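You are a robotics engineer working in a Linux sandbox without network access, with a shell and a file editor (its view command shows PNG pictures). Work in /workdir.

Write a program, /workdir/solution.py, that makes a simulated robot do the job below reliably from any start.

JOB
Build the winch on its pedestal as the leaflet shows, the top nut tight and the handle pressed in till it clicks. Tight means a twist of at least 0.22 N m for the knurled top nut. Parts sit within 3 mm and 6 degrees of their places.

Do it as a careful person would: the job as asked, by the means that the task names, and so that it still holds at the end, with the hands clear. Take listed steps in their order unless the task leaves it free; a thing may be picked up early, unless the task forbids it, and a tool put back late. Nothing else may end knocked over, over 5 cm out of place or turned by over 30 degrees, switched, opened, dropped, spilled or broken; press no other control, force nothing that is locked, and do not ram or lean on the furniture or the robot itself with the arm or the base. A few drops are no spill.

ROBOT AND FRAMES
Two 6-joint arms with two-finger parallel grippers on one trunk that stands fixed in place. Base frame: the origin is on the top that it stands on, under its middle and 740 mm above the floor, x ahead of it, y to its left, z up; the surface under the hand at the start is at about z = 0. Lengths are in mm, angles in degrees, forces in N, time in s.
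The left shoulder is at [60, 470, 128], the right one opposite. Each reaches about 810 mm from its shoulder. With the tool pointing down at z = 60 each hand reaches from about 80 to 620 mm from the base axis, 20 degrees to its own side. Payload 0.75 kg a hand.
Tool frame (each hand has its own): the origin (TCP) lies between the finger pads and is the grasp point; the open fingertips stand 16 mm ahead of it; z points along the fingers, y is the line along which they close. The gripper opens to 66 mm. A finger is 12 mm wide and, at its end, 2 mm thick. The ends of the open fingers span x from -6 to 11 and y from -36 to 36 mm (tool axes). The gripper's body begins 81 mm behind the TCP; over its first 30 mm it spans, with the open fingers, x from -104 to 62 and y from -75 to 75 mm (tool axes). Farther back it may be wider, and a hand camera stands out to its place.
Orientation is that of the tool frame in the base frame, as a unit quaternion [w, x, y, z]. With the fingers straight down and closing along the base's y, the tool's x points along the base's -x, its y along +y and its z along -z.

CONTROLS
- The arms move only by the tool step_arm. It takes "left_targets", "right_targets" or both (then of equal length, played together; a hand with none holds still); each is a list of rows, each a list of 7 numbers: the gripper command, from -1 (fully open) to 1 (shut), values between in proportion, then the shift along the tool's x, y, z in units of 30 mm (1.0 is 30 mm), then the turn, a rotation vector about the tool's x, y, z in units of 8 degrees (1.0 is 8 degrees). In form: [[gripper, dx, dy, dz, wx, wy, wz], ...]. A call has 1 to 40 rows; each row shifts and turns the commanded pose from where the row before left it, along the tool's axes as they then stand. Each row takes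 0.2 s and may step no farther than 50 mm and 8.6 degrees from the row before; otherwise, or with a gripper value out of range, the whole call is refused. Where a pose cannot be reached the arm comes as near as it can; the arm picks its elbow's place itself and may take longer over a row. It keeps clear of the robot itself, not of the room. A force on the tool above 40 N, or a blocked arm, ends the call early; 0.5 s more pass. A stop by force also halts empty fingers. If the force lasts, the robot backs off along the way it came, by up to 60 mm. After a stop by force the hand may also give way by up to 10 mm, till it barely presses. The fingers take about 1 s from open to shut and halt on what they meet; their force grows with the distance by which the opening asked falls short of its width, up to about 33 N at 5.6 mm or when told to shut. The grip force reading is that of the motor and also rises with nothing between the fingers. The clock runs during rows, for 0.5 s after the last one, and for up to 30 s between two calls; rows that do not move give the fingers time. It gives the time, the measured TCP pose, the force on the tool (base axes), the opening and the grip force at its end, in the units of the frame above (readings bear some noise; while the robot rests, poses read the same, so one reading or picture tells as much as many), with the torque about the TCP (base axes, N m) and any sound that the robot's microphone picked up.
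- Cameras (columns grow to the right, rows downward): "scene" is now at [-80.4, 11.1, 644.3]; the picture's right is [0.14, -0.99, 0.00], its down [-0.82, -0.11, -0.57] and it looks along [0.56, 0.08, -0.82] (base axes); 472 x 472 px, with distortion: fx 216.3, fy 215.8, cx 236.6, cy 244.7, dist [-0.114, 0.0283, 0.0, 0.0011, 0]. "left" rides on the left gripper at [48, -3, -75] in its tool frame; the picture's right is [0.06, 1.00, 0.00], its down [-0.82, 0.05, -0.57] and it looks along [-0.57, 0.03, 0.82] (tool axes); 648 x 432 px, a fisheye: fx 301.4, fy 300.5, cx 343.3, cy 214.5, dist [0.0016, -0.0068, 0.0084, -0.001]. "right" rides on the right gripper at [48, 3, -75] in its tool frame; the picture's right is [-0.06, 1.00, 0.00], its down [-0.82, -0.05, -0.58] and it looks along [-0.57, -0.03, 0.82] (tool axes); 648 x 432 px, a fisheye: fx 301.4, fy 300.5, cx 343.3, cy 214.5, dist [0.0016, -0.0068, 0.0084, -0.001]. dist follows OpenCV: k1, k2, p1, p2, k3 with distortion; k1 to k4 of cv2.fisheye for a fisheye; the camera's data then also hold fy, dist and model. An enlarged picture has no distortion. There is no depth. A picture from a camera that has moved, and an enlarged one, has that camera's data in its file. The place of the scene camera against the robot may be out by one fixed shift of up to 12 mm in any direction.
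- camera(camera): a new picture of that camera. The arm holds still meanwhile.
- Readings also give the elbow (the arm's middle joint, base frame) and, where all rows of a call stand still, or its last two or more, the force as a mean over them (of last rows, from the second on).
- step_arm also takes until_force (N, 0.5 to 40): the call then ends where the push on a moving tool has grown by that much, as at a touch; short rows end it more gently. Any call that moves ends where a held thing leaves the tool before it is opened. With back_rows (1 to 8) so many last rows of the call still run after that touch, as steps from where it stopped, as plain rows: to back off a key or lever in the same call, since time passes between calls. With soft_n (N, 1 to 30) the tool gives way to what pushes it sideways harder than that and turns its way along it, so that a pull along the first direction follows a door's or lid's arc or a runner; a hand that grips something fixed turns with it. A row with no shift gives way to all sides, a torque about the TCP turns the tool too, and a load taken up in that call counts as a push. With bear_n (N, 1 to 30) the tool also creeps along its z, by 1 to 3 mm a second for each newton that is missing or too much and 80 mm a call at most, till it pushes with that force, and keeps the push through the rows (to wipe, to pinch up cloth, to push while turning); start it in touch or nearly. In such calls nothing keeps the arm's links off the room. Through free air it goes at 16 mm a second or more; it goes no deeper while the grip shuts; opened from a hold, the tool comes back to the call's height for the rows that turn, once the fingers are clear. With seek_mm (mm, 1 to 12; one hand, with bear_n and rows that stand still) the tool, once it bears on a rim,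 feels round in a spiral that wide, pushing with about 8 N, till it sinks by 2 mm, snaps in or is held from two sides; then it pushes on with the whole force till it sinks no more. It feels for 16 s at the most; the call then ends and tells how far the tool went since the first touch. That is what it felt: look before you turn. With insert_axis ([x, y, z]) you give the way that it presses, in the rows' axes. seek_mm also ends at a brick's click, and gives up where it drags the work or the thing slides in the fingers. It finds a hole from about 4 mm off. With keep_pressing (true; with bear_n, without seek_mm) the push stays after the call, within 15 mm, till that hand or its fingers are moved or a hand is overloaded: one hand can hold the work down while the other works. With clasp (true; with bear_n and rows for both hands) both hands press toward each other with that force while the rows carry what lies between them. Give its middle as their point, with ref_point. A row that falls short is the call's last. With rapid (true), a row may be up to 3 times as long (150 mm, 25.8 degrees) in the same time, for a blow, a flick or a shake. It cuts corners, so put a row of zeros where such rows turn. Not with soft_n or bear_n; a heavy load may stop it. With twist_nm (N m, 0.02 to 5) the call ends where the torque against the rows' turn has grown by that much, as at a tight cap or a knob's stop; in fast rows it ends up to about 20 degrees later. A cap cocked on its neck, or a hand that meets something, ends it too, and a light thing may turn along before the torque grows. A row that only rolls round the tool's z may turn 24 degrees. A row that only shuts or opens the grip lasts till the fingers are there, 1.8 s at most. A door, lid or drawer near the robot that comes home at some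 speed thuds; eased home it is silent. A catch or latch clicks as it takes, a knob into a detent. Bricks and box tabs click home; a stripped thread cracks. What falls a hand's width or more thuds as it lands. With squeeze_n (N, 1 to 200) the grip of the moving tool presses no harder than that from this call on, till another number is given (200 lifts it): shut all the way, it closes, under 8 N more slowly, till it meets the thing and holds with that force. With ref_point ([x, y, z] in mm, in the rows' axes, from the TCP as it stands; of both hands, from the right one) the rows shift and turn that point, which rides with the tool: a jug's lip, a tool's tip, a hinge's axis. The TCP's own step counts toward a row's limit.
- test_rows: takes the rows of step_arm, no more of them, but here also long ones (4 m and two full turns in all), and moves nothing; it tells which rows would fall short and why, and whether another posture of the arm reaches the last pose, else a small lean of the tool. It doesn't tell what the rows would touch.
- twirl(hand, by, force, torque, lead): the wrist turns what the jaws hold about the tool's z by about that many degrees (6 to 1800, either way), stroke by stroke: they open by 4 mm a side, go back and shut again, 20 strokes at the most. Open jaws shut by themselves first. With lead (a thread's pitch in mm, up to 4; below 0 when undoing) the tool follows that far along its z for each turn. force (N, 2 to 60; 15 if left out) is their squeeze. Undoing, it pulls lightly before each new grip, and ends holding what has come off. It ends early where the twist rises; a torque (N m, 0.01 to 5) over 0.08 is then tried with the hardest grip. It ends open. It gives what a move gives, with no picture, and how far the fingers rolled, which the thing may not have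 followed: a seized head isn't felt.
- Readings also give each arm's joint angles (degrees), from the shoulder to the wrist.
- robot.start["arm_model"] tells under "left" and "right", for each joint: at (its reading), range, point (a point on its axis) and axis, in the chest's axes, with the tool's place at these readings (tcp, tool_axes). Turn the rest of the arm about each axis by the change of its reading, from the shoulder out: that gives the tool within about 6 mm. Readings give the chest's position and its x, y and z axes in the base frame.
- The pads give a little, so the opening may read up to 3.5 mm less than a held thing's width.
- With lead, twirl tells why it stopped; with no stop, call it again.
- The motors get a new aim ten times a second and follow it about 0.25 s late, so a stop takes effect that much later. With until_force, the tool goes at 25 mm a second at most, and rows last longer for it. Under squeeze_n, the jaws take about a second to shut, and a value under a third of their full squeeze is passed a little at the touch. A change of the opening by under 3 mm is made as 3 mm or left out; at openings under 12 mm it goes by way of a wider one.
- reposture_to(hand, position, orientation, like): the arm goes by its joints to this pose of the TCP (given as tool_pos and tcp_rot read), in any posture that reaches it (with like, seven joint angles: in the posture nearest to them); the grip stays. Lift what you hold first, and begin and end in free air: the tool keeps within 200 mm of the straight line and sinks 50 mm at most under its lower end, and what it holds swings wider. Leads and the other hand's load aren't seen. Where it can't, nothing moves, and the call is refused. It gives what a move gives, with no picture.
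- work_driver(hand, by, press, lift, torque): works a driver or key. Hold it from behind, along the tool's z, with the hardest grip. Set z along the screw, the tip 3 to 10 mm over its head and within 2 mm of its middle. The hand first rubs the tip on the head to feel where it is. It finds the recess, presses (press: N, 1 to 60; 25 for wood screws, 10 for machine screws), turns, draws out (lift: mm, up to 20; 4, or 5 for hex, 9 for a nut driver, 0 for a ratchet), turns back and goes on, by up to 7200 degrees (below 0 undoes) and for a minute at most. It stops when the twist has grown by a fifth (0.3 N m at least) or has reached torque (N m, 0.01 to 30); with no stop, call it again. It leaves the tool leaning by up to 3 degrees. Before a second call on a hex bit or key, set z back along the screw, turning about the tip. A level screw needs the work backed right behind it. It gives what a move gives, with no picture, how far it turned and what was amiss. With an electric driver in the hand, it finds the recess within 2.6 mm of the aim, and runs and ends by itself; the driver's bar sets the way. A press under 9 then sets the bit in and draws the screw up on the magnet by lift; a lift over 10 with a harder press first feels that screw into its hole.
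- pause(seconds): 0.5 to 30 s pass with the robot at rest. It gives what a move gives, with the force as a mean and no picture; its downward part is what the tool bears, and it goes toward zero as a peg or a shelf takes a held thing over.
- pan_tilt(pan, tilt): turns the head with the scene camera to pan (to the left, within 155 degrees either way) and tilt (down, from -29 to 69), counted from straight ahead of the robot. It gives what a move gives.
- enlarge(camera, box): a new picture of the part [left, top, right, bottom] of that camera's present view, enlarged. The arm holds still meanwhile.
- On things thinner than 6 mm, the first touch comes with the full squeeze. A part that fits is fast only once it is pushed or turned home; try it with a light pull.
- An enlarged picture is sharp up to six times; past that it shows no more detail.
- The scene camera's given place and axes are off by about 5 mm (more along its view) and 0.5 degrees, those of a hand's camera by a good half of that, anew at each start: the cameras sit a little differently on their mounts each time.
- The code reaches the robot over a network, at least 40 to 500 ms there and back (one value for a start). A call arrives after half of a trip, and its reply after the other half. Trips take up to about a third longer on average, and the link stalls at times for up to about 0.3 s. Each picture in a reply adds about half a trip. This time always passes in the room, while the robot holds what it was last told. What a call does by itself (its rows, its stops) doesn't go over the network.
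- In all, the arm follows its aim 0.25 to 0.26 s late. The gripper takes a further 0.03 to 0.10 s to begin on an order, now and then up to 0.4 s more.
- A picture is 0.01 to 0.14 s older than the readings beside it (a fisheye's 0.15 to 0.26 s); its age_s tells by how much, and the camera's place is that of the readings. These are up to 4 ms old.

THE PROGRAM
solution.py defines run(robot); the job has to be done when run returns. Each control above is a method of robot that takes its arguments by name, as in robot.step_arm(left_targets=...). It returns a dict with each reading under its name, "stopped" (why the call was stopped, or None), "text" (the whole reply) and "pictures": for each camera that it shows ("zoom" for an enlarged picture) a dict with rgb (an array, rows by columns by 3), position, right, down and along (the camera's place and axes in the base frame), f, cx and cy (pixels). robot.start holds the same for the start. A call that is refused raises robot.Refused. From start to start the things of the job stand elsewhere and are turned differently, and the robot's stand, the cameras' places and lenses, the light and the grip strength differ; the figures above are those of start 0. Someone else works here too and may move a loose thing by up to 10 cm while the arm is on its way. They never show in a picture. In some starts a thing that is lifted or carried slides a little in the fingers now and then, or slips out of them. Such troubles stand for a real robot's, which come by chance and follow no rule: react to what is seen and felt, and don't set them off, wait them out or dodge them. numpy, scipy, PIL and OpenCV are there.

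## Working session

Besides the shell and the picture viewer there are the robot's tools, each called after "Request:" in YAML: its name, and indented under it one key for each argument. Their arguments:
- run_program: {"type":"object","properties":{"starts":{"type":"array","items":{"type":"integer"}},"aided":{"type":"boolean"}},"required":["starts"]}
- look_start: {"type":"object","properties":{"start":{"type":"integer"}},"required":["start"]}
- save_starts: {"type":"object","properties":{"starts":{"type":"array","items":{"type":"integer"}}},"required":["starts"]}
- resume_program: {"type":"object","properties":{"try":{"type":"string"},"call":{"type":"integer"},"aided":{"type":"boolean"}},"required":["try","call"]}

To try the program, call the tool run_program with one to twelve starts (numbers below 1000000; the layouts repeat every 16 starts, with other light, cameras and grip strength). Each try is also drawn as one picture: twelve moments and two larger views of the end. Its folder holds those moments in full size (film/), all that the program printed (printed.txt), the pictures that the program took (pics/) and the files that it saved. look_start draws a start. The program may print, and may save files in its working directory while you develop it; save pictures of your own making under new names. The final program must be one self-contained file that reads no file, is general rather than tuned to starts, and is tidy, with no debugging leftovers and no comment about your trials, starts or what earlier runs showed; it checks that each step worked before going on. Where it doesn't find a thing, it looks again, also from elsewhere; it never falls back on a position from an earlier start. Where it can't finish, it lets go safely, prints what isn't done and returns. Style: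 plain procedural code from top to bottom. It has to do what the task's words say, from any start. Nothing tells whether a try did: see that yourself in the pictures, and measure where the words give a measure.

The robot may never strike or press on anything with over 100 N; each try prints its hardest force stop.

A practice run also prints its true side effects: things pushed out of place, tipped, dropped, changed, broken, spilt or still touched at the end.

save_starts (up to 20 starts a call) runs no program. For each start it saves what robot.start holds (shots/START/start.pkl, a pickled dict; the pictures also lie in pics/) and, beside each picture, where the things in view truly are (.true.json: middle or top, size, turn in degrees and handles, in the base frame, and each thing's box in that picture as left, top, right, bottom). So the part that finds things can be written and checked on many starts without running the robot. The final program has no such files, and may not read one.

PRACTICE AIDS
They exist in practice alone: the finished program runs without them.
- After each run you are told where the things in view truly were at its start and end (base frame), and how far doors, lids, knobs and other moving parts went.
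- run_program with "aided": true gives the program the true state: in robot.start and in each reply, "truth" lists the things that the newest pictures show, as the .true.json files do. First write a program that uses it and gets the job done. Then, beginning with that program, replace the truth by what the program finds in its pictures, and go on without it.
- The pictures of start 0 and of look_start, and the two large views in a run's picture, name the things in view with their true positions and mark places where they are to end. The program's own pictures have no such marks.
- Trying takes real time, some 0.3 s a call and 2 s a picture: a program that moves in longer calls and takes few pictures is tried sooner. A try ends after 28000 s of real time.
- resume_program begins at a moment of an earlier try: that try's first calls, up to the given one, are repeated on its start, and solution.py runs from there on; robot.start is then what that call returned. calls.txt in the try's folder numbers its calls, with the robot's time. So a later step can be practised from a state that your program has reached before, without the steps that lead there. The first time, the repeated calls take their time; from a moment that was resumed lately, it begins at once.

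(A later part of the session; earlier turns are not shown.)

```bash
cd /workdir && cat src/50_calibrate.py src/55_pedestal.py src/60_parts.py src/65_survey.py
```

```text
# ---------------------------------------------------------------- learning where the hands truly are

def finger_mask(picture):
    """The pixels that the camera's own fingers may cover."""
    mask = np.zeros(picture['rgb'].shape[:2], np.uint8)
    if picture['camera'] in ARM:
        arm = ARM[picture['camera']]
        for side in (-1, 1):
            corners = [(x, side * (picture['width'] / 2 + y), z) for x, y, z in
                       ((-1.9, 0, 16), (8.1, 0, 16), (8.1, 1.5, 16), (-24, 6, -45), (22, 6, -45), (22, 26, -45), (-24, 26, -45))]
            points = np.array([np.linspace(a, b, 8) for a, b in itertools.combinations(corners, 2)]).reshape(-1, 3)
            spots = np.clip(project(picture, carry(inv(arm['eye']), points)), -5000, 5000)
            cv2.fillConvexPoly(mask, cv2.convexHull(spots.astype(np.int32)), 1)
        size = 3 + 2 * int(picture['f'] * arm['eye_doubt'] / 100)
        mask = cv2.dilate(mask, np.ones((size, size), np.uint8))
    return mask


def pedestal_edges(eye, picture=None):
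    plate = np.array([(79.6, 84.6, 19.2), (-79.6, 84.6, 19.2), (-79.6, -84.6, 19.2), (79.6, -84.6, 19.2)])
    edges = [segment(a, b, 20) for a, b in zip(plate, np.roll(plate, -1, 0)) if (eye - (a + b) / 2)[:2] @ (a + b)[:2] < 0]
    edges += [circle(3.45, 20.5, (x, y), 14) for x in (-67, 67) for y in (-72, 72)]
    edges += [circle(3.45, 25, 52 * about(2, a)[:2, 0], 14) for a in (0, -40, 140, 180)]
    edges += [circle(61.9, 24.4, count=50), flanks((15, 85), (15, 165), eye, 14), flanks((18, 28), (18, 47), eye, 3)]
    edges += [circle(radius, 37.6, boss, 13) for boss in BOSSES for radius in (9, 5.14)]
    if eye[2] > POST_TOP + 30:
        edges += [circle(13.73, POST_TOP, count=20), circle(9.65, POST_TOP, count=20), circle(8.39, 181.5, count=20)]
    edges = np.vstack(edges)
    return edges[~behind(edges, eye, 14.4, 20, 175) & ~behind(edges, eye, 17.5, 20, 49)]


def viewing_poses(h, target, width, distances, elevations, rolls=24, azimuths=18):
    """Reachable and clear joint readings from which a hand's camera looks at a point."""
    d, e, a, r = (v.ravel() for v in np.meshgrid(distances, elevations, np.arange(azimuths) * 360 / azimuths,
                                                 np.arange(rolls) * 360 / rolls))
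    cameras = shift(*target) @ about(2, a) @ about(1, -90 - e) @ about(2, r) @ shift(0, 0, -d) @ about(0, -8)
    q = joints_for(h, cameras @ inv(ARM[h]['eye']))
    q = q[joint_room(q) > 6]
    q = q[np.linspace(0, len(q) - 1, min(len(q), 400)).astype(int)]
    return q[clearance(h, q, width, all_obstacles(), ARM[h]['load']) > 30]


def sight_pedestal(h):
    """Finds the pedestal in a new picture and improves the arm's model by it."""
    arm = ARM[h]
    seen = inv(camera_pose(h, arm['q'])) @ JOB['pedestal']
    edges = pedestal_edges(inv(seen)[:3, 3])
    effect = slopes(lambda e: gap(seen, inv(camera_pose(h, arm['q'], e)) @ JOB['pedestal'], (0, 0, 50)), arm['errors'])[1]
    doubt = np.sqrt(np.diag(effect @ inv(arm['knowledge']) @ effect.T))
    angle = (2.2 * norm(doubt[:2]) + 3) / norm(seen[:3, 3])
    picture = snap(h, carry(seen, edges[:, :3]), 8 + 300 * angle)
    seen = inv(picture['pose']) @ JOB['pedestal']
    middle = carry(seen, edges[:, :3].mean(0))
    rolls = np.linspace(-1, 1, 1 + 2 * int(doubt[5] + 0.5)) * 2 * doubt[5] * (doubt[5] >= 0.5)
    guesses = [pose(np.r_[0, 0, 0, middle / norm(middle) * roll]) @ seen for roll in rolls]
    index, slide, _ = slide_to_match(picture, guesses, edges, min(angle * picture['f'], 150))
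    axis = np.cross(middle, middle + np.r_[slide * middle[2] / picture['f'], 0]) / (middle @ middle)
    seen = pose(np.r_[0, 0, 0, np.degrees(axis)]) @ guesses[index]
    x, share, count, told = fit_edges([picture], pedestal_edges, lambda x, _: nudged(seen, x, (0, 0, 50)), np.zeros(6),
                                      [15] * 3 + [3] * 3, (12, 8, 5, 4, 3))
    note('sight', h, doubt, slide, x, share, count)  #D
    note_fit(picture, nudged(seen, x, (0, 0, 50)), pedestal_edges)  #D
    if share < 0.5 or count < 150:
        return False
    spread = 9 * inv(told + 1e-3 * np.eye(6)) + np.diag([0.15, 0.15, 0.3, 0.1, 0.1, 0.1]) ** 2
    arm['sightings'].append((picture['q'], nudged(seen, x, (0, 0, 50)), np.linalg.cholesky(inv(spread)).T))
    fit_arm(h)
    return True


def fit_arm(h):
    """The errors of an arm's readings that best explain all its sightings of the pedestal."""
    arm = ARM[h]
    q, seen, weight = (np.array(v) for v in zip(*arm['sightings']))

    def misses(errors):
        expected = inv(camera_pose(h, q, errors)) @ JOB['pedestal']
        turned = Rotation.from_matrix((expected @ inv(seen))[:, :3, :3]).as_rotvec(degrees=True)
        off = np.c_[carry(expected, (0, 0, 50)) - carry(seen, (0, 0, 50)), turned]
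        return np.r_[np.einsum('nij,nj->ni', weight, off).ravel(), errors / ERROR_SPREAD]
    result = least_squares(misses, arm['errors'], loss='soft_l1', f_scale=2.0)
    arm['errors'], arm['knowledge'] = result.x, result.jac.T @ result.jac + 0.2 * np.diag(ERROR_SPREAD ** -2.0)
    note('arm', h, result.x, np.sqrt(np.mean(result.fun ** 2)))  #D


def calibrate(h):
    """The joint readings are degrees off. Pictures of the pedestal from the most telling postures show by how much."""
    arm = ARM[h]
    centre = carry(JOB['pedestal'], (0, 0, 60))
    options = viewing_poses(h, centre, 66, (240, 310, 400), (35, 50, 65, 80), 12, 12)
    effects = []
    for q in options:
        seen = inv(camera_pose(h, q)) @ JOB['pedestal']
        effect = slopes(lambda e: gap(seen, inv(camera_pose(h, q, e)) @ JOB['pedestal'], (0, 0, 50)), arm['errors'])[1]
        effects.append(effect / np.array([0.3, 0.3, 0.7, 0.25, 0.25, 0.15])[:, None])
    effects = np.array(effects)
    worth = np.zeros(len(options))
    for attempt in range(20):
        if len(arm['sightings']) >= 11:
            return
        gain = np.linalg.slogdet(np.eye(6) + effects @ inv(arm['knowledge']) @ effects.transpose(0, 2, 1))[1]
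        best = (gain * (1 - abs(options - arm['q']).max(1) / 700) + worth).argmax()
        worth[best] = -1e3
        travel(h, options[best])
        sight_pedestal(h)
    if len(arm['sightings']) < 7:
        raise Trouble('the %s camera does not see the pedestal well' % h)


def finger_edges(eye, picture):
    half = picture['width'] / 2
    return np.vstack([segment((a[0], s * (half + a[1]), a[2]), (b[0], s * (half + b[1]), b[2]), count)[1:last]
                      for s in (-1, 1) for a, b, count, last in (((8.1, -0.1, 16), (-1.9, -0.1, 15.9), 14, 13),
                                                                 ((-1.9, -0.1, 15.9), (-18.35, 4.5, -30), 30, 20),
                                                                 ((8.1, 1.5, 16), (15.75, 16, -20), 24, 14))])


def find_fingers(h):
    """Finds the camera's seat on the hand from pictures of the fingers at three openings."""
    arm = ARM[h]
    seen = inv(arm['mount'])
    pictures = []
    for width in (14, 40, 66):
        set_fingers(h, width)
        picture = snap(h, carry(seen, [(0, width / 2 + 10, 20), (0, -width / 2 - 10, 20), (10, 0, -10)]), 15)
        picture['fingers'] = np.zeros(picture['rgb'].shape[:2], np.uint8)
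        pictures.append(picture)
    slide = slide_to_match(picture, [seen], finger_edges(None, picture), 45)[1]
    seen = shift(*slide * seen[2, 3] / picture['f'], 0) @ seen
    x, share, _, _ = fit_edges(pictures, finger_edges, lambda x, _: nudged(seen, x), np.zeros(6), [4] * 3 + [0.15] * 3,
                               (20, 14, 9, 6, 4, 3))
    note('fingers', h, six_of(arm['mount'] @ nudged(seen, x)), share)  #D
    for picture in pictures: note_fit(picture, nudged(seen, x), finger_edges)  #D
    if share > 0.7:
        arm['eye'], arm['eye_doubt'] = inv(nudged(seen, x)), 0.8
    return share > 0.7


def wake_up(robot):
    JOB.clear()
    JOB.update(robot=robot, lens=robot.start['pictures'], head_error=np.eye(4), fixtures=[], things=[], clicked=False)
    for h in HANDS:
        ARM[h] = dict(errors=np.zeros(15), knowledge=np.diag(ERROR_SPREAD ** -2.0), sightings=[], grip=-1.0,
                      load=None, adrift=True, eye_doubt=7)
    take_readings(robot.start)
    for h, arm in ARM.items():
        arm['mount'] = arm['eye'] = inv(arm['tool']) @ given_pose(JOB['lens'][h])
        arm['sag'] = droop(h, arm['q'])[0]
        arm['aim'] = arm['q'] + arm['sag']


# ---------------------------------------------------------------- finding the pedestal

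def top_view(picture, image, xs, ys, z):
    """An image of a picture as seen straight from above on the level z, with rows along x and columns along y."""
    points = np.dstack(np.broadcast_arrays(xs[:, None], ys[None], z))
    return sample(image, pixels(picture, points.reshape(-1, 3)).reshape(len(xs), len(ys), 2))


def find_pedestal():
    """Looks for an orange patch on the mat that has the pedestal's edges. The pedestal stands upright on the top,
    which also shows how far the head's camera is out."""
    xs, ys = np.arange(0, 800, 5.0), np.arange(-600, 600, 5.0)
    for pan, tilt in HEAD_POSES:
        JOB['robot'].pan_tilt(pan=pan, tilt=tilt)
        whole = JOB['lens']['scene'] = snap('scene')
        orange = np.float32(top_view(whole, tones(whole), xs, ys, 20)[..., 1] > 0.15)
        patch = 2 * cv2.blur(orange, (29, 29)) - 3 * cv2.blur(orange, (57, 57))
        for attempt in range(3):
            i, j = np.unravel_index(patch.argmax(), patch.shape)
            patch[max(i - 20, 0):i + 20, max(j - 20, 0):j + 20] = -9
            guess = inv(whole['pose']) @ shift(xs[i], ys[j], 0)
            picture = snap('scene', carry(guess, np.vstack([circle(135, 20), circle(40, POST_TOP)])[:, :3]), 0)
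            guess = inv(picture['pose']) @ shift(xs[i], ys[j], 0)
            guesses = guess @ about(2, np.arange(-90, 90, 2.5))
            edges = pedestal_edges(inv(guess)[:3, 3])
            index, slide, _ = slide_to_match(picture, guesses, edges, 35 * picture['f'] / guess[2, 3])
            seen = shift(*slide * guess[2, 3] / picture['f'], 0) @ guesses[index]
            x, share, count, _ = fit_edges([picture], pedestal_edges, lambda x, _: nudged(seen, x), np.zeros(6),
                                           [10] * 3 + [1] * 3, (10, 7, 5, 4, 3))
            note_fit(picture, nudged(seen, x), pedestal_edges, '%.2f' % share)  #D
            found = picture['pose'] @ nudged(seen, x)
            note('pedestal', xs[i], ys[j], slide, six_of(found), share, count)  #D
            if share > 0.5 and lean_of(found) < 4 and abs(found[2, 3]) < 35:
                JOB['pedestal'] = shift(*found[:2, 3], 0) @ about(2, wrap(2 * heading(found[:, 0])) / 2)
                JOB['head_error'] = shift(*found[:2, 3], 0) @ about(2, heading(found[:, 0])) @ inv(found)
                JOB['head_pose'] = JOB['head_error'] @ whole['pose']
                JOB['base'] = dict(kind='pedestal', pose=JOB['pedestal'], state='built')
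                return
    raise Trouble('the pedestal is not to be seen')


# ---------------------------------------------------------------- the parts' shapes

def height_of(kind):
    return max(z for _, z in KINDS[kind]['section'])


def radius_of(kind):
    return max(r for r, _ in KINDS[kind]['section'])


def grip_point(kind):
    return np.array((BALANCE, 0, 21 + 0.08 * BALANCE) if kind == 'handle' else (0, 0, height_of(kind)), float)


def like_turns(kind, step=15):
    """The turns after which a part looks the same."""
    return np.arange(0, 360, KINDS[kind].get('alike') or step)


def both_sides(half):
    return np.array(half + [(x, -y) for x, y in half[::-1]], float)


def carry_edges(m, edges):
    return np.c_[carry(m, edges[:, :3]), edges[:, 3:6] @ m[:3, :3].T]


def hidden_by(kind, points, eye):
    """Which points the body of a part hides from the eye, all in the part's frame."""
    shape = KINDS[kind]
    if 'body' not in shape:
        body = np.zeros((2000, 700), np.uint8)
        cut = shape['section'] + [(0, 0)] * (shape['section'][0][0] == 0)
        cut += [(cut[-1][0] - 3, 0), (cut[-1][0] - 8, cut[0][1] - 4)] * (kind in ('drum', 'deep jaw'))
        cv2.fillPoly(body, [np.round(np.array(cut) * 10 + (0, 10)).astype(np.int32)], 1)
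        shape['body'] = cv2.erode(body, np.ones((3, 3), np.uint8))
    ray = eye - points[:, :3]
    nearby = np.geomspace(0.4, 130, 30) / norm(ray, axis=1, keepdims=True)
    crossing = (np.linspace(0.5, height_of(kind) - 0.5, 12) - points[:, 2:3]) / (ray[:, 2:] + 1e-9)
    steps = points[:, None, :3] + np.clip(np.hstack([nearby, crossing]), nearby[:, :1], 1)[..., None] * ray[:, None]
    return shape['body'][np.clip(steps[..., 2] * 10 + 10.5, 0, 1999).astype(int),
                         np.clip(norm(steps[..., :2], axis=2) * 10 + 0.5, 0, 699).astype(int)].any(1)


def pocket_edges(pockets, z):
    return [carry_edges(shift(x, y, z) @ about(2, turn), polygon(both_sides(rim), 0))
            for x, y, turn in pockets for rim in POCKET_RIMS]


def part_edges(kind, eye):
    """The edges of a part that can be seen from the eye, in the part's frame."""
    section = KINDS[kind]['section']
    if kind == 'pawl':
        return np.vstack([polygon(both_sides(PAWL_TOP), 14, 0.7), polygon(both_sides(PAWL_SIDE), 13.3, 2.5)])
    if kind == 'gear':
        tooth = np.array([(12.7, -1.8, 0), (16, -0.72, 0), (16, 0.72, 0), (12.7, 1.8, 0)])
        outline = carry(about(2, np.arange(16) * 22.5), tooth).reshape(-1, 3)[:, :2]
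        return np.vstack([polygon(outline, 12, 2), circle(4.25, 12)])
    edges = [circle(r, z, count=int(max(40, 1.5 * r)) if z > 1 else 20) for r, z in section if r > 0]
    edges += [flanks(low, high, eye, int(2 + (high[1] - low[1]) / 3)) for high, low in zip(section, section[1:])
              if high[1] - low[1] > 8 + 0.5 * abs(high[0] - low[0])]
    if kind == 'knob':
        edges = edges[:2] + edges[4:]
    if kind == 'pedestal':
        edges += pocket_edges(BASE_POCKETS, POCKET_TOP) + [circle(r, BOSS_TOP, boss, 30) for boss in BOSSES for r in (9, 5.14)]
        edges += [circle(3.45, 25, 52 * about(2, a)[:2, 0], 20) for a in (0, -40, 140, 180)]
    if kind == 'drum':
        edges += pocket_edges(DRUM_POCKETS, 99)
    if kind == 'feeder':
        edges += [segment((24, s * 8, 4), (49, s * 5.3, 4), 14) for s in (-1, 1)] + [segment((56.5, -5, 8), (56.5, 5, 8), 6)]
    if kind == 'handle':
        edges.append(carry_edges(shift(KNOB, 0, 0), part_edges('knob', eye - (KNOB, 0, 0))))
        bar = np.vstack([segment(*[(x, side * half, levels[k]) for x, half, *levels in BAR], 40)
                         for side in (-1, 1) for k in (0, 1)])
        facing = (eye - bar[:, :3] - np.outer(eye[0] - bar[:, 0], (0, 0, 0.08)))[:, 1:] * np.repeat(
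            [(-1, -1), (-1, 1), (1, -1), (1, 1)], 40, axis=0)
        edges.append(bar[(facing > 0).any(1) & ~hidden_by('knob', bar[:, :3] - (KNOB, 0, 0), eye - (KNOB, 0, 0))])
    edges = np.vstack(edges)
    return edges[~hidden_by(kind, edges, eye)]


def visible_edges(thing, at, eye):
    """Those edges of a thing at this pose that no other part hides; the eye is in the thing's frame."""
    edges = part_edges(thing['kind'], eye)
    for other in [JOB['base']] + JOB['things']:
        if other is not thing:
            place = inv(pose_of(other)) @ at
            if len(edges) and norm(place[:2, 3]) < 200:
                edges = edges[~hidden_by(other['kind'], carry(place, edges[:, :3]), carry(place, eye))]
    return edges


def pose_of(thing):
    return hand_pose(thing['hand']) @ ARM[thing['hand']]['holds'] if thing['state'] == 'held' else thing['pose']


def part_blocks(kind, at):
    """A part as obstacles."""
    x, y, z = at[:3, 3]
    turn = heading(at[:, 0])
    if kind == 'handle':
        balls = part_balls(kind)
        return [block(x, y, r, z + r) for (x, y, z), r in zip(carry(at, balls[:, :3]), balls[:, 3])]
    if lean_of(at) > 30:
        middle = carry(at, (0, 0, height_of(kind) / 2))
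        return [block(*middle[:2], radius_of(kind), middle[2] + radius_of(kind), heading(at[:, 2]), height_of(kind) / 2)]
    if kind == 'pawl':
        return [block(x, y, 4, z + 14, turn, 4.5)]
    section = KINDS[kind]['section']
    blocks = [block(x, y, r, z + top) for r, top in section
              if not any(r1 >= r and top1 >= top and (r1, top1) != (r, top) for r1, top1 in section)]
    if kind == 'drum':
        blocks += [block(*carry(at, (px, py, 0))[:2], 6.7, z + 99, turn, 4.5) for px, py, _ in DRUM_POCKETS]
    if kind == 'feeder':
        blocks.append(block(*carry(at, (38, 0, 0))[:2], 7, z + 9, turn, 13))
    return blocks


def part_balls(kind):
    """Balls that stand for a part in the hand."""
    if kind == 'handle':
        bar = [(x, 0, 21 + 0.08 * x, 10) for x in range(20, KNOB, 12)]
        return np.array([(0, 0, 8, 8), (0, 0, 17, 15)] + bar + [(KNOB, 0, z, 15) for z in range(47, 110, 12)], float)
    balls = [(*point[:3], 0) for r, z in KINDS[kind]['section'] for point in circle(r, z, count=4 + int(r / 2))]
    balls += [(0, 0, z, 8) for z in range(8, height_of(kind) - 20, 12)]
    return np.array(balls + [(x, 0, 4, 5) for x in (30, 42, 53)] * (kind == 'feeder'), float)


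def all_obstacles(without=None):
    return JOB['fixtures'] + [b for thing in JOB['things'] if thing is not without and thing['state'] != 'held'
                              for b in part_blocks(thing['kind'], thing['pose'])]


def pedestal_blocks():
    at = JOB['pedestal']
    x, y, turn = *at[:2, 3], heading(at[:, 0])
    return ([block(x, y, 3, 20, turn, 77, 82), block(x, y, 62, 25), block(x, y, 18, 50), block(x, y, 15, POST_TOP)]
            + [block(*carry(at, (*boss, 0))[:2], 9, 37.6) for boss in BOSSES]
            + [block(*carry(at, (px, py, 0))[:2], 6.7, 37.5, turn + pt, 4.5) for px, py, pt in BASE_POCKETS])


# ---------------------------------------------------------------- measuring a part

def picture_of(h, thing, margin=12):
    """An enlarged picture of a thing where it is thought to be."""
    r, top = radius_of(thing['kind']) + margin, height_of(thing['kind'])
    outline = np.vstack([circle(r, z, count=12) for z in (top + margin / 2, -margin / 2)])
    if thing['kind'] == 'handle':
        outline = np.vstack([outline] + [circle(r, z, (KNOB, 0), 6) for z in (30, 125)])
    if thing['kind'] == 'feeder':
        outline = np.vstack([outline, circle(margin, 5, (55, 0), 6)])
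    return snap(h, carry(inv(camera_pose(h, ARM[h]['q'])) @ pose_of(thing), outline[:, :3]), 0)


def measure(pictures, thing, spread, search=0, variants=np.eye(4)[None], pivot=None):
    """A thing's pose from pictures, and the share of its edges that were met. spread is how far it may be from where
    it is thought to be, along and about its own axes; search (mm) and variants of its pose widen the first look."""
    pivot = grip_point(thing['kind']) if pivot is None else pivot
    picture, spread = pictures[-1], np.array(spread, float)
    start = guess = pose_of(thing)
    view = inv(picture['pose'])

    def changed(x):
        return start @ shift(*pivot) @ pose(x) @ shift(*-np.array(pivot))
    if search:
        guesses = guess @ variants
        edges = visible_edges(thing, guess, carry(inv(guess), picture['pose'][:3, 3]))
        edges = edges[uncovered(picture, pixels(picture, carry(guess, edges[:, :3])))] if len(variants) == 1 else edges
        if len(edges) < 20:
            return guess, 0
        reach = search * picture['f'] / carry(view @ guess, pivot)[2]
        index, slide, _ = slide_to_match(picture, [view @ g for g in guesses], edges, reach)
        start = guesses[index]
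        effect = slopes(lambda x: pixels(picture, carry(changed(np.r_[x, 0, 0, 0]), pivot)), np.zeros(3))[1] * spread[:3]
        start = changed(np.r_[spread[:3] * (np.linalg.pinv(effect) @ slide), 0, 0, 0])
    x, share, count, told = fit_edges(pictures, lambda eye, _: visible_edges(thing, start, eye),
                                      lambda x, p: inv(p['pose']) @ changed(x), np.zeros(6), spread / 4, (9, 6, 4, 3, 3))
    for p in pictures: note_fit(p, inv(p['pose']) @ changed(x), lambda eye, _: visible_edges(thing, start, eye), '%s %.2f' % (thing['kind'], share))  #D
    note('measure', thing['kind'], gap(guess, changed(x), pivot), share, count)  #D
    return changed(x), share * (count >= 20)


# ---------------------------------------------------------------- surveying the top

def overview(camera, x_range, y_range, tile):
    """A picture of a stretch of the top as if the camera looked straight down, put together from enlarged ones."""
    at = camera_pose(camera, ARM[camera]['q']) if camera in ARM else JOB['head_pose']
    xs, ys = (np.arange(high, low, -1 / MAP_SCALE) for low, high in (x_range, y_range))
    total, weights = np.zeros((len(xs), len(ys), 3), np.float32), np.zeros((len(xs), len(ys)), np.float32)
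    cuts = [np.linspace(0, len(v) - 1, 2 + int(np.ptp(v) / tile)).astype(int) for v in (xs, ys)]
    for (top, bottom), (left, right) in itertools.product(*[zip(cut, cut[1:]) for cut in cuts]):
        corners = [(xs[i], ys[j], 0) for i in (top, bottom) for j in (left, right)]
        picture = snap(camera, carry(inv(at), corners), 3)
        rows, columns = slice(max(top - 30, 0), bottom + 30), slice(max(left - 30, 0), right + 30)
        free = np.uint8(uncovered(picture, np.dstack(np.meshgrid(*map(np.arange, picture['rgb'].shape[1::-1]))), 1))
        layers = np.dstack([picture['rgb'], np.minimum(cv2.distanceTransform(free, cv2.DIST_L1, 3), 30)]).astype(np.float32)
        layers = top_view(picture, layers, xs[rows], ys[columns], 0)
        fade = [np.minimum(np.minimum(np.arange(n), np.arange(n)[::-1]) + 1, 40) for n in layers.shape[:2]]
        weight = layers[..., 3] * np.outer(*fade)
        total[rows, columns] += layers[..., :3] * weight[..., None]
        weights[rows, columns] += weight
    x, y, z = at[:3, 3]
    return dict(rgb=total / np.maximum(weights, 1e-6)[..., None], fingers=np.uint8(weights < 1e-3), camera=camera,
                pose=shift(x, y, z) @ about(2, -90) @ about(0, 180), f=z * MAP_SCALE,
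                cx=(ys[0] - y) * MAP_SCALE, cy=(xs[0] - x) * MAP_SCALE)
```

```bash
cd /workdir && cat src/70_plan.py src/80_handle.py
```

```text
# ---------------------------------------------------------------- choosing grips

def grip_pose(kind, lean, turn, side=0):
    """The hand's pose in a part's frame: the camera side toward the heading turn, the fingers leaning that way, and
    the middle of as much pad as reaches over the part on the part's axis. The handle's bar may be taken from a side."""
    hand = about(1, -lean) @ about(0, 180)
    if kind == 'drum':
        return about(2, turn) @ shift(0, 0, 59) @ hand @ shift(-3, 0, -7)
    u, v = (w.ravel() for w in np.meshgrid(np.linspace(0, 1, 21), np.linspace(0, 1, 33)))
    pad = np.c_[(1 - u) * (1 - v), u * (1 - v), u * v, (1 - u) * v] @ PAD
    pad = carry(hand, np.insert(pad, 1, 0, axis=1))
    lowest, bite = pad[:, 2].min(), KINDS[kind]['bite']
    middle = np.average(pad[:, 0], weights=(pad[:, 2] < lowest + bite) * (1 - v))
    top = shift(*grip_point(kind))
    if kind == 'handle':
        top = top @ about(1, -4.5) @ about(0, side) @ shift(0, 0, 6.5)
    return top @ about(2, turn) @ shift(-middle, 0, -bite - lowest) @ hand


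def grips_for(kind, more_leans=()):
    """The grips on a kind of part, each with how much less it is liked than the first."""
    leans = list(dict.fromkeys(KINDS[kind]['leans'] + more_leans))
    grips = [(grip_pose(kind, lean, turn, side), 0.5 * leans.index(lean)) for lean in leans
             for turn in KINDS[kind].get('turns', (0,)) for side in ((0, 90, -90) if kind == 'handle' else (0,))]
    if kind == 'handle':
        hand, knob = hand_balls(opening_for(kind)), part_balls(kind)[-6:]
        grips = [(grip, dislike) for grip, dislike in grips
                 if (cdist(knob[:, :3], carry(grip, hand[:, :3])) - hand[:, 3]).min() > 25]
    return grips


def opening_for(kind):
    return min(KINDS[kind]['width'] + 11, 66)


def backed_off(kind, hand, distance):
    """A gripping pose drawn back along the way by which the fingers come and go."""
    if kind in ('drum', 'handle'):
        return hand @ shift(0, 0, -distance * (1.5 if kind == 'drum' else 1))
    return shift(0, 0, distance) @ hand


def ease(h, hands, width, obstacles, theirs=()):
    """How well an arm does at each row of hand poses: the clearance and the joints' room, or far below zero."""
    q = joints_for(h, hands)
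    room = np.minimum(joint_room(q), (q[..., 2] - 22) / 2).min(1)
    score = np.full(len(q), -99.0)
    ok = (np.nan_to_num(room, nan=-1) > 2) & (np.ptp(q, axis=1).max(1) < 90)
    if ok.any():
        clear = clearance(h, q[ok].reshape(-1, 6), width, obstacles, tips=4, theirs=theirs).reshape(ok.sum(), -1).min(1)
        score[ok] = np.where(clear > 4, np.minimum(clear, 12) + 0.25 * np.minimum(room[ok], 20), clear - 50)
    return score


def pick_option(h, thing, at, grip):
    """The best way to take a part that lies at this pose with a given grip: the score, and the turn about its own
    axis that it has to be given in thought."""
    kind = thing['kind']
    spins = like_turns(kind, 10)
    hands = at @ about(2, spins) @ grip
    way = [backed_off(kind, hands, d) for d in (0, 15, 35)] + [shift(0, 0, lift_for(kind)) @ hands]
    score = ease(h, np.stack(way, 1), opening_for(kind), all_obstacles(thing))
    return score.max(), spins[score.argmax()]


def lift_for(kind):
    return {'spindle': 55, 'handle': 35}.get(kind, 25)


def built(kind):
    """The topmost part of a kind on the pedestal."""
    return max((thing for thing in [JOB['base']] + JOB['things'] if thing['kind'] == kind and thing['state'] == 'built'),
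               key=lambda thing: thing['pose'][2, 3])


def seat_of(step):
    x, y, z, turn = step['seat']
    return built(step['on'])['pose'] @ shift(x, y, z) @ about(2, turn)


def press_option(h, thing, at, holder_q):
    """The best pose, and its score, in which an arm's shut fingers stand on the head of the handle at this pose
    while the other arm holds its bar."""
    leans, turns = (v.ravel() for v in np.meshgrid((0, 15, -15, 30, -30, 42), np.arange(0, 360, 20)))
    hands = at @ shift(0, 0, height_of('handle')) @ about(2, turns) @ about(1, -leans) @ about(0, 180) @ shift(-3, 0, -16)
    obstacles = all_obstacles(thing) + [b for b in part_blocks('handle', at) if norm(b[:2] - at[:2, 3]) > 40]
    score = ease(h, np.stack([shift(0, 0, z) @ hands for z in (0, 30)], 1), 0, obstacles,
                 arm_balls(OTHER[h], holder_q[None], 20)[0]) - abs(leans) / 8
    return score.max(), hands[score.argmax()]


def place_option(h, thing, step, grip):
    """The best way to put a part in with a given grip: the score, the turn on its seat, and how high to let go."""
    kind = thing['kind']
    obstacles = all_obstacles(thing)
    spins = np.arange(-180, 180, 15) if kind == 'handle' else like_turns(kind)
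    seats = seat_of(step) @ about(2, spins)
    hands = seats @ grip
    score, release = np.full(len(hands), -99.0), np.zeros(len(hands))
    for height in step['release']:
        todo = np.flatnonzero(score < 0)
        if len(todo):
            way = [shift(0, 0, z) @ hands[todo] for z in np.linspace(height, step['clear'] + 14, 2 + int(step['clear'] / 30))]
            way.append(backed_off(kind, way[0], 25))
            score[todo] = ease(h, np.stack(way, 1), KINDS[kind]['width'] + 6, obstacles)
            release[todo] = height
    for k in np.flatnonzero(score > 0) if kind == 'handle' else ():
        pressing = press_option(OTHER[h], thing, seats[k], joints_for(h, hands[k]))[0]
        score[k] = max(score[k] + pressing - abs(spins[k]) / 30, 1) if pressing > 0 else -1
    score = np.where(score > 0, np.maximum(score - 0.2 * release, 0.1), score)
    return score.max(), spins[score.argmax()], release[score.argmax()]


def place_options(thing, step):
    """All the ways in which a hand can put a part in."""
    options = []
    for h in HANDS:
        for grip, dislike in grips_for(thing['kind']):
            score, spin, release = place_option(h, thing, step, grip)
            if score > 0:
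                options.append(dict(score=score - dislike, hand=h, grip=grip, seat_spin=spin, release=release))
    return options


def direct_plan(thing, at, places):
    """The best way to take a part from this pose and put it in with one and the same grip."""
    plans = []
    for place in places:
        score, spin = pick_option(place['hand'], thing, at, place['grip'])
        if score > 0:
            plans.append(dict(place, score=place['score'] + score, spin=spin))
    return max(plans, key=lambda plan: plan['score'], default=None)


def relay_plan(thing, places):
    """A way to set a part down where a hand can take it again and put it in."""
    kind = thing['kind']
    takings = []
    for h in HANDS:
        options = [(*pick_option(h, thing, thing['pose'], grip), grip)
                   for grip, _ in grips_for(kind, () if kind == 'drum' else (0, -15, 15, -45))]
        options = [dict(score=score - lean_of(-grip) / 20, hand=h, grip=grip, spin=spin)
                   for score, spin, grip in options if score > 0]
        takings += sorted(options, key=lambda option: -option['score'])[:4]
    spots = np.array([(x, y, 0, 0) for x in range(140, 520, 25) for y in range(-300, 480, 25)], float)
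    free = distances(spots + (0, 0, 1e4, 0), [b[:6] + [2e4] for b in all_obstacles(thing)]) - radius_of(kind)
    free = np.where(free > 80, 80, free) - 35 * (kind == 'feeder')
    merit = free - 0.25 * np.max([norm(spots[:, :2] - SHOULDER[h][:2], axis=1) for h in HANDS], 0)
    plans, tried = [], []
    for k in np.argsort(-merit):
        if free[k] < 12 or any(norm(spots[k] - other) < 45 for other in tried):
            continue
        tried.append(spots[k])
        for yaw in range(0, int(KINDS[kind].get('alike', 1)), 45):
            at = shift(*spots[k, :3]) @ about(2, yaw)
            onward = direct_plan(thing, at, places)
            for taking in takings if onward else ():
                score, spin = pick_option(taking['hand'], thing, at, taking['grip'])
                if score > 0:
                    plans.append(dict(taking, score=taking['score'] + score + onward['score'], relay=at @ about(2, spin)))
        if len(tried) >= (4 if plans else 25):
            break
    return max(plans, key=lambda plan: plan['score'], default=None)


def stroke_plan(thing, angle):
    """The grip with which a built part can be turned farthest toward an angle in one stroke, and how far."""
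    kind, plans = thing['kind'], []
    spins = np.sign(angle) * np.arange(0, 360, 10)
    wanted = int(np.ceil(min(abs(angle), 180) / 10))
    for h, (grip, dislike) in itertools.product(HANDS, grips_for(kind)[:1 if kind == 'drum' else None]):
        hands = thing['pose'] @ about(2, spins) @ grip
        score = ease(h, np.stack([hands, backed_off(kind, hands, 25)], 1), opening_for(kind), all_obstacles(thing))
        q = joints_for(h, hands)
        score[(abs(q - np.roll(q, 1, 0)).max(1) > 28) | (abs(q[:, 5]) > 160)] = -1
        for start in range(36 if kind in ('drum', 'nut') else 1):
            ahead = np.minimum.accumulate(np.roll(score, -start)[:wanted + 1])
            count = (ahead > 0).sum() - 1
            if count > 0:
                plans.append(dict(score=3 * count + ahead[count] - dislike, hand=h, grip=grip, spin=spins[start],
                                  angle=np.sign(angle) * min(abs(angle), 10 * count)))
    if not plans:
        raise Trouble('no way to turn the %s' % kind)
    return max(plans, key=lambda plan: plan['score'])


# ---------------------------------------------------------------- taking and putting

def face(h, point, distances=(150, 190), elevations=(85, 70, 55), near=None):
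    """Takes a hand to where its camera looks at a point from close by, in a posture like the one given."""
    options = viewing_poses(h, point, ARM[h]['width'], distances, elevations)
    if not len(options):
        raise Trouble('the %s camera cannot get a look' % h)
    eyes = camera_pose(h, options)[:, :3, 3] - point
    steep = eyes[:, 2] / norm(eyes, axis=1)
    near = ARM[h]['q'] if near is None else near
    travel(h, options[(abs(options - near).max(1) / 100 - 3 * steep + norm(eyes, axis=1) / 200).argmin()])


def examine(h, thing, search):
    """Measures a resting part from where the hand is. Tells whether it is there."""
    alike = KINDS[thing['kind']].get('alike', 0)
    swing = min(alike / 2, 180 if search > 5 else 12)
    spread = [search, search, 3, 0.01, 0.01, 8 if alike else 0.01]
    if thing['kind'] == 'handle' or lean_of(thing['pose']) > 3:
        swing, spread = 0, [search, search, search, 4, 4, 4]
    found, share = measure([picture_of(h, thing, search + 4)], thing, spread, search,
                           about(2, np.linspace(-swing, swing, 1 + 2 * int(swing / 3))))
    if share > 0.4:
        thing['pose'] = found
    return share > 0.4


def hold(h, thing, holds):
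    """Notes what a hand holds, and its pose in the hand's frame."""
    balls = part_balls(thing['kind'])
    ARM[h].update(holds=holds, load=np.c_[carry(holds, balls[:, :3]), balls[:, 3]])
    thing.update(state='held', hand=h)


def take(h, thing, plan):
    kind = thing['kind']

    def goal(back=0):
        return backed_off(kind, thing['pose'] @ about(2, plan['spin']) @ plan['grip'], back)
    park(OTHER[h])
    ARM[h]['grip'] = -1.0
    face(h, carry(thing['pose'], grip_point(kind)), (260, 320) if kind == 'handle' else (150, 190), near=joints_for(h, goal()))
    if not examine(h, thing, 10):
        raise Trouble('the %s is not where it was' % kind)
    ARM[h]['grip'] = 1 - opening_for(kind) / 33
    travel(h, joints_for(h, goal(30)))
    if not examine(h, thing, 4):
        raise Trouble('the %s is not where it was' % kind)
    glide(h, goal(KINDS[kind]['bite'] + 5))
    settle(h, goal(KINDS[kind]['bite'] + 4), (3, 0, 14), 1.5, 2, tries=3)
    glide(h, goal(1.5))
    settle(h, goal(), (3, 0, 14), 0.7, 0.7, 1.0)
    note('at grip', *DBG['settle'])  #D
    set_fingers(h, 0)
    holds = inv(hand_pose(h)) @ thing['pose'] @ about(2, plan['spin'])
    holds = shift(0, -carry(holds, grip_point(kind))[1], 0) @ holds
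    note('gripped', kind, ARM[h]['width'], ARM[h]['reply'][h + '_finger_force'], six_of(plan['grip'] @ holds))  #D
    hold(h, thing, holds)
    glide(h, shift(0, 0, lift_for(kind)) @ hand_pose(h), 0.3)
    note('lifted', ARM[h]['width'])  #D


def check_hold(h, thing):
    """Measures where a part sits in the fingers now."""
    alike = KINDS[thing['kind']].get('alike', 0)
    pads = inv(ARM[h]['holds']) @ shift(3, 0, 10)
    variants = pads @ about(1, np.arange(-12, 13, 2)) @ inv(pads) if thing['kind'] == 'handle' else about(2, [0])
    found, share = measure([picture_of(h, thing, 6)], thing, [3, 3, 3, 3, 3, 3 if alike else 0.01], 3,
                           about(2, np.arange(-10, 12, 2.5)) if thing['kind'] == 'gear' else variants)
    if share > 0.4:
        hold(h, thing, inv(hand_pose(h)) @ found)
    return share


def sight_seat(h, step, seat):
    """A seat as this arm sees it from here, measured by the edges round about it."""
    carrier = built(step['on'])
    point = carry(seat, (0, 0, min(step['clear'], POST_TOP - seat[2, 3])))
    around = np.vstack([circle(30, z, point[:2], 12)[:, :3] for z in (point[2] + 5, point[2] - 15)])
    picture = snap(h, carry(inv(camera_pose(h, ARM[h]['q'])), around), 0)
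    found, share = measure([picture], carrier, [4, 4, 3, 0.5, 0.5, 0.5 if carrier is JOB['base'] else 4], 4,
                           pivot=carry(inv(carrier['pose']), point))
    if share < 0.35:
        return seat
    moved = found @ inv(carrier['pose'])
    return shift(*carry(moved, point) - point) @ seat @ about(2, heading(moved[:, 0]))


def spot(h, thing):
    """The other hand's camera looks from two sides at how a held part stands to the one that it goes over."""
    g, below = OTHER[h], built(KINDS[thing['kind']]['over'])
    mouth = carry(below['pose'], grip_point(below['kind']))
    options = viewing_poses(g, mouth + (0, 0, 15), ARM[g]['width'], (200, 270), (12, 24, 36), 12)
    rays = camera_pose(g, options)[:, :3, 3] - mouth
    holder = arm_balls(h, ARM[h]['q'][None], ARM[h]['width'])[0]
    cost = np.array([100.0 * ((cdist(mouth + np.outer(np.linspace(0.2, 1, 17), ray), holder[:, :3]) - holder[:, 3]).min() < 25)
                     for ray in rays]) + norm(rays, axis=1) / 100
    across = abs(np.sin(np.radians(heading(rays)[:, None] - heading(rays))))
    far = abs(options[:, None] - options).max(2) + abs(options - ARM[g]['q']).max(1)[:, None]
    pair = np.unravel_index((cost[:, None] + cost + far / 100 - 8 * across).argmin(), across.shape)
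    pictures, foot = [], carry(pose_of(thing), (0, 0, 0))
    for q in options[list(pair)]:
        travel(g, q)
        around = np.vstack([circle(32, z, mouth[:2], 12)[:, :3] for z in (mouth[2] - 25, mouth[2] + 40)])
        close = snap(g, carry(inv(camera_pose(g, ARM[g]['q'])), around), 0)
        found, share = measure([close], below, [4, 4, 4, 0.01, 0.01, 0.01], 5)
        if share > 0.4:
            for picture in (close, picture_of(g, thing, 8)):
                picture['pose'] = below['pose'] @ inv(found) @ picture['pose']
                pictures.append(picture)
    if len(pictures) == 4:
        alike = KINDS[thing['kind']].get('alike', 0)
        found, share = measure(pictures, thing, [8, 8, 8, 6, 6, 6 if alike else 0.01], 6, pivot=(0, 0, 10))
        if share > 0.35:
            hold(h, thing, inv(hand_pose(h)) @ found)


def press_handle(h, thing, seat):
    """The other hand presses on the head of the held handle, harder and harder, till it clicks."""
    g = OTHER[h]
    arm, tip = ARM[g], (3, 0, 16)
    score, goal = press_option(g, thing, seat, ARM[h]['q'])
    if score < -60:
        raise Trouble('no room to press the handle')
    arm['grip'] = 1.0
    travel(g, joints_for(g, shift(0, 0, 35) @ goal))
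    glide(g, shift(0, 0, 19) @ goal)
    settle(g, shift(0, 0, 18) @ goal, tip, 1, 2, 2, 5)
    hover, rest = arm['aim'], np.array(arm['force'])
    for depth in range(3, 80, 3):
        stopped = play(g, [solve_chain(g, shift(0, 0, -depth) @ chain(g, hover)[2])] * 2)
        note('  push', depth, gap(goal, hand_pose(g), tip)[:3], arm['force'] - rest, ARM[h]['force'], gap(seat, pose_of(thing))[:3])  #D
        if stopped or JOB['clicked'] or arm['force'][2] - rest[2] > 33:
            break
    play(g, spaced(g, [arm['aim'], hover], 0.3) + [hover] * 2)
    return JOB['clicked']


def let_go(h, thing, at, extra=8):
    set_fingers(h, min(KINDS[thing['kind']]['width'] + extra, 66))
    thing.update(pose=at, state='loose')
    ARM[h]['load'] = None
    ARM[h]['sag'] = droop(h, ARM[h]['q'])[0]


def press_down(h, goal, point, tries=4):
    """Lowers the hand toward a pose, pushing no more than lightly. Returns how far short it stays."""
    arm = ARM[h]
    free = arm['sag'].copy()
    rate = slopes(lambda q: carry(hand_pose(h, q), point), arm['q'])[1]
    for attempt in range(tries):
        short = carry(hand_pose(h), point)[2] - carry(goal, point)[2]
        if short < 0.8:
            break
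        creep(h, shift(0, 0, max(short - 3, 0)) @ goal, point, np.array([0.5, 0.5, 0.7, 0.8, 0.8, 0.8]))
        wound = rate @ (arm['sag'] - free)
        arm['sag'] = free + (arm['sag'] - free) * min(1, 2.5 / (norm(wound) + 1e-9))
        note('  press', gap(goal, hand_pose(h), point), wound, ARM[h]['reply'][h + '_force'])  #D
    short = carry(hand_pose(h), point)[2] - carry(goal, point)[2]
    if short > 1.5:
        arm['sag'] = free
    return short


def slide_down(h, goal, point):
    """Lowers the hand to a pose in stages, easing it on where it sticks. Returns how far short it stays."""
    short = gap(goal, hand_pose(h), point)[2]
    while short > 5:
        stage = shift(0, 0, max(short - 15, 2)) @ goal
        glide(h, stage, 0.15)
        note('  slide', gap(stage, hand_pose(h), point), ARM[h]['reply'][h + '_force'])  #D
        if gap(stage, hand_pose(h), point)[2] > 4 and press_down(h, stage, point) > 4:
            return gap(goal, hand_pose(h), point)[2]
        short = gap(goal, hand_pose(h), point)[2]
    return press_down(h, goal, point)


def put_in(h, thing, step, plan):
    arm = ARM[h]
    seat = nominal = seat_of(step) @ about(2, plan['seat_spin'])
    entry, mouth = step['entry'], (0, 0, step['clear'] - step['entry'] if thing['kind'] != 'ring' else 0)

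    def hand_at(height, aside=(0, 0)):
        return shift(*aside, height) @ seat @ inv(arm['holds'])

    def sight():
        check_hold(h, thing)
        if 'over' not in KINDS[thing['kind']]:
            return sight_seat(h, step, nominal)
        settle(h, hand_at(step['clear'] + 9), arm['holds'][:3, 3], 2, 3, 1, 4)
        spot(h, thing)
        return nominal
    travel(h, joints_for(h, hand_at(step['clear'] + 14)))
    seat = sight()
    if step['clear'] > entry:
        settle(h, hand_at(step['clear'] + 10), arm['holds'][:3, 3], 1.5, 3, 1, 4)
        slide_down(h, hand_at(entry + 6), arm['holds'][:3, 3])
    depth = max(entry - 5, plan['release'])
    for attempt, aside in enumerate(SEARCH_PATTERN):
        glide(h, hand_at(entry + 3, aside), 0.3)
        if attempt in (1, 2, 8):
            seat = sight()
        point = carry(arm['holds'], mouth)
        settle(h, hand_at(entry + 2, aside), point, 0.4, 1.0, 0.7)
        note('over', *DBG['settle'])  #D
        if press_down(h, hand_at(depth, aside), point, 6) < 1.5:
            if thing['kind'] == 'handle':
                note('slid', press_down(h, hand_at(3, aside), point))
                JOB['hook'](h, thing, seat)  #D
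                if not press_handle(h, thing, seat):
                    raise Trouble('no click')
            break
    else:
        raise Trouble('the %s does not go in' % thing['kind'])
    note('in at attempt', attempt)  #D
    if depth > plan['release'] + 1 and thing['kind'] != 'handle':
        note('slid', slide_down(h, hand_at(plan['release'], aside), point))
    let_go(h, thing, seat)
    thing['state'] = 'built'
    glide(h, backed_off(thing['kind'], hand_pose(h), 30), 0.3)


def set_down(h, thing, plan):
    arm = ARM[h]
    travel(h, joints_for(h, shift(0, 0, 15) @ plan['relay'] @ inv(arm['holds'])))
    check_hold(h, thing)
    goal = plan['relay'] @ inv(arm['holds'])
    settle(h, shift(0, 0, 5) @ goal, arm['holds'][:3, 3], 3, 1.5, 1, 5)
    press_down(h, shift(0, 0, -1) @ goal, arm['holds'][:3, 3])
    at = pose_of(thing)
    let_go(h, thing, shift(at[0, 3], at[1, 3], 0) @ about(2, heading(at[:, 0])), 11)
    glide(h, backed_off(thing['kind'], hand_pose(h), 30), 0.3)


def fit_part(step):
    kind = step['kind']
    loose = [t for t in JOB['things'] if t['kind'] == kind and t['state'] == 'loose']
    for attempt in range(3):
        places = place_options(loose[0], step)
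        plans = [(direct_plan(thing, thing['pose'], places), thing) for thing in loose]
        if not any(plan for plan, _ in plans):
            plans = [(relay_plan(thing, places), thing) for thing in loose[:1]]
        if not any(plan for plan, _ in plans):
            raise Trouble('no way to bring the %s in' % kind)
        plan, thing = max((p for p in plans if p[0]), key=lambda p: p[0]['score'])
        note_plan(thing, plan)  #D
        take(plan['hand'], thing, plan)
        if 'relay' not in plan:
            put_in(plan['hand'], thing, step, plan)
            return plan['hand'], thing
        set_down(plan['hand'], thing, plan)
```

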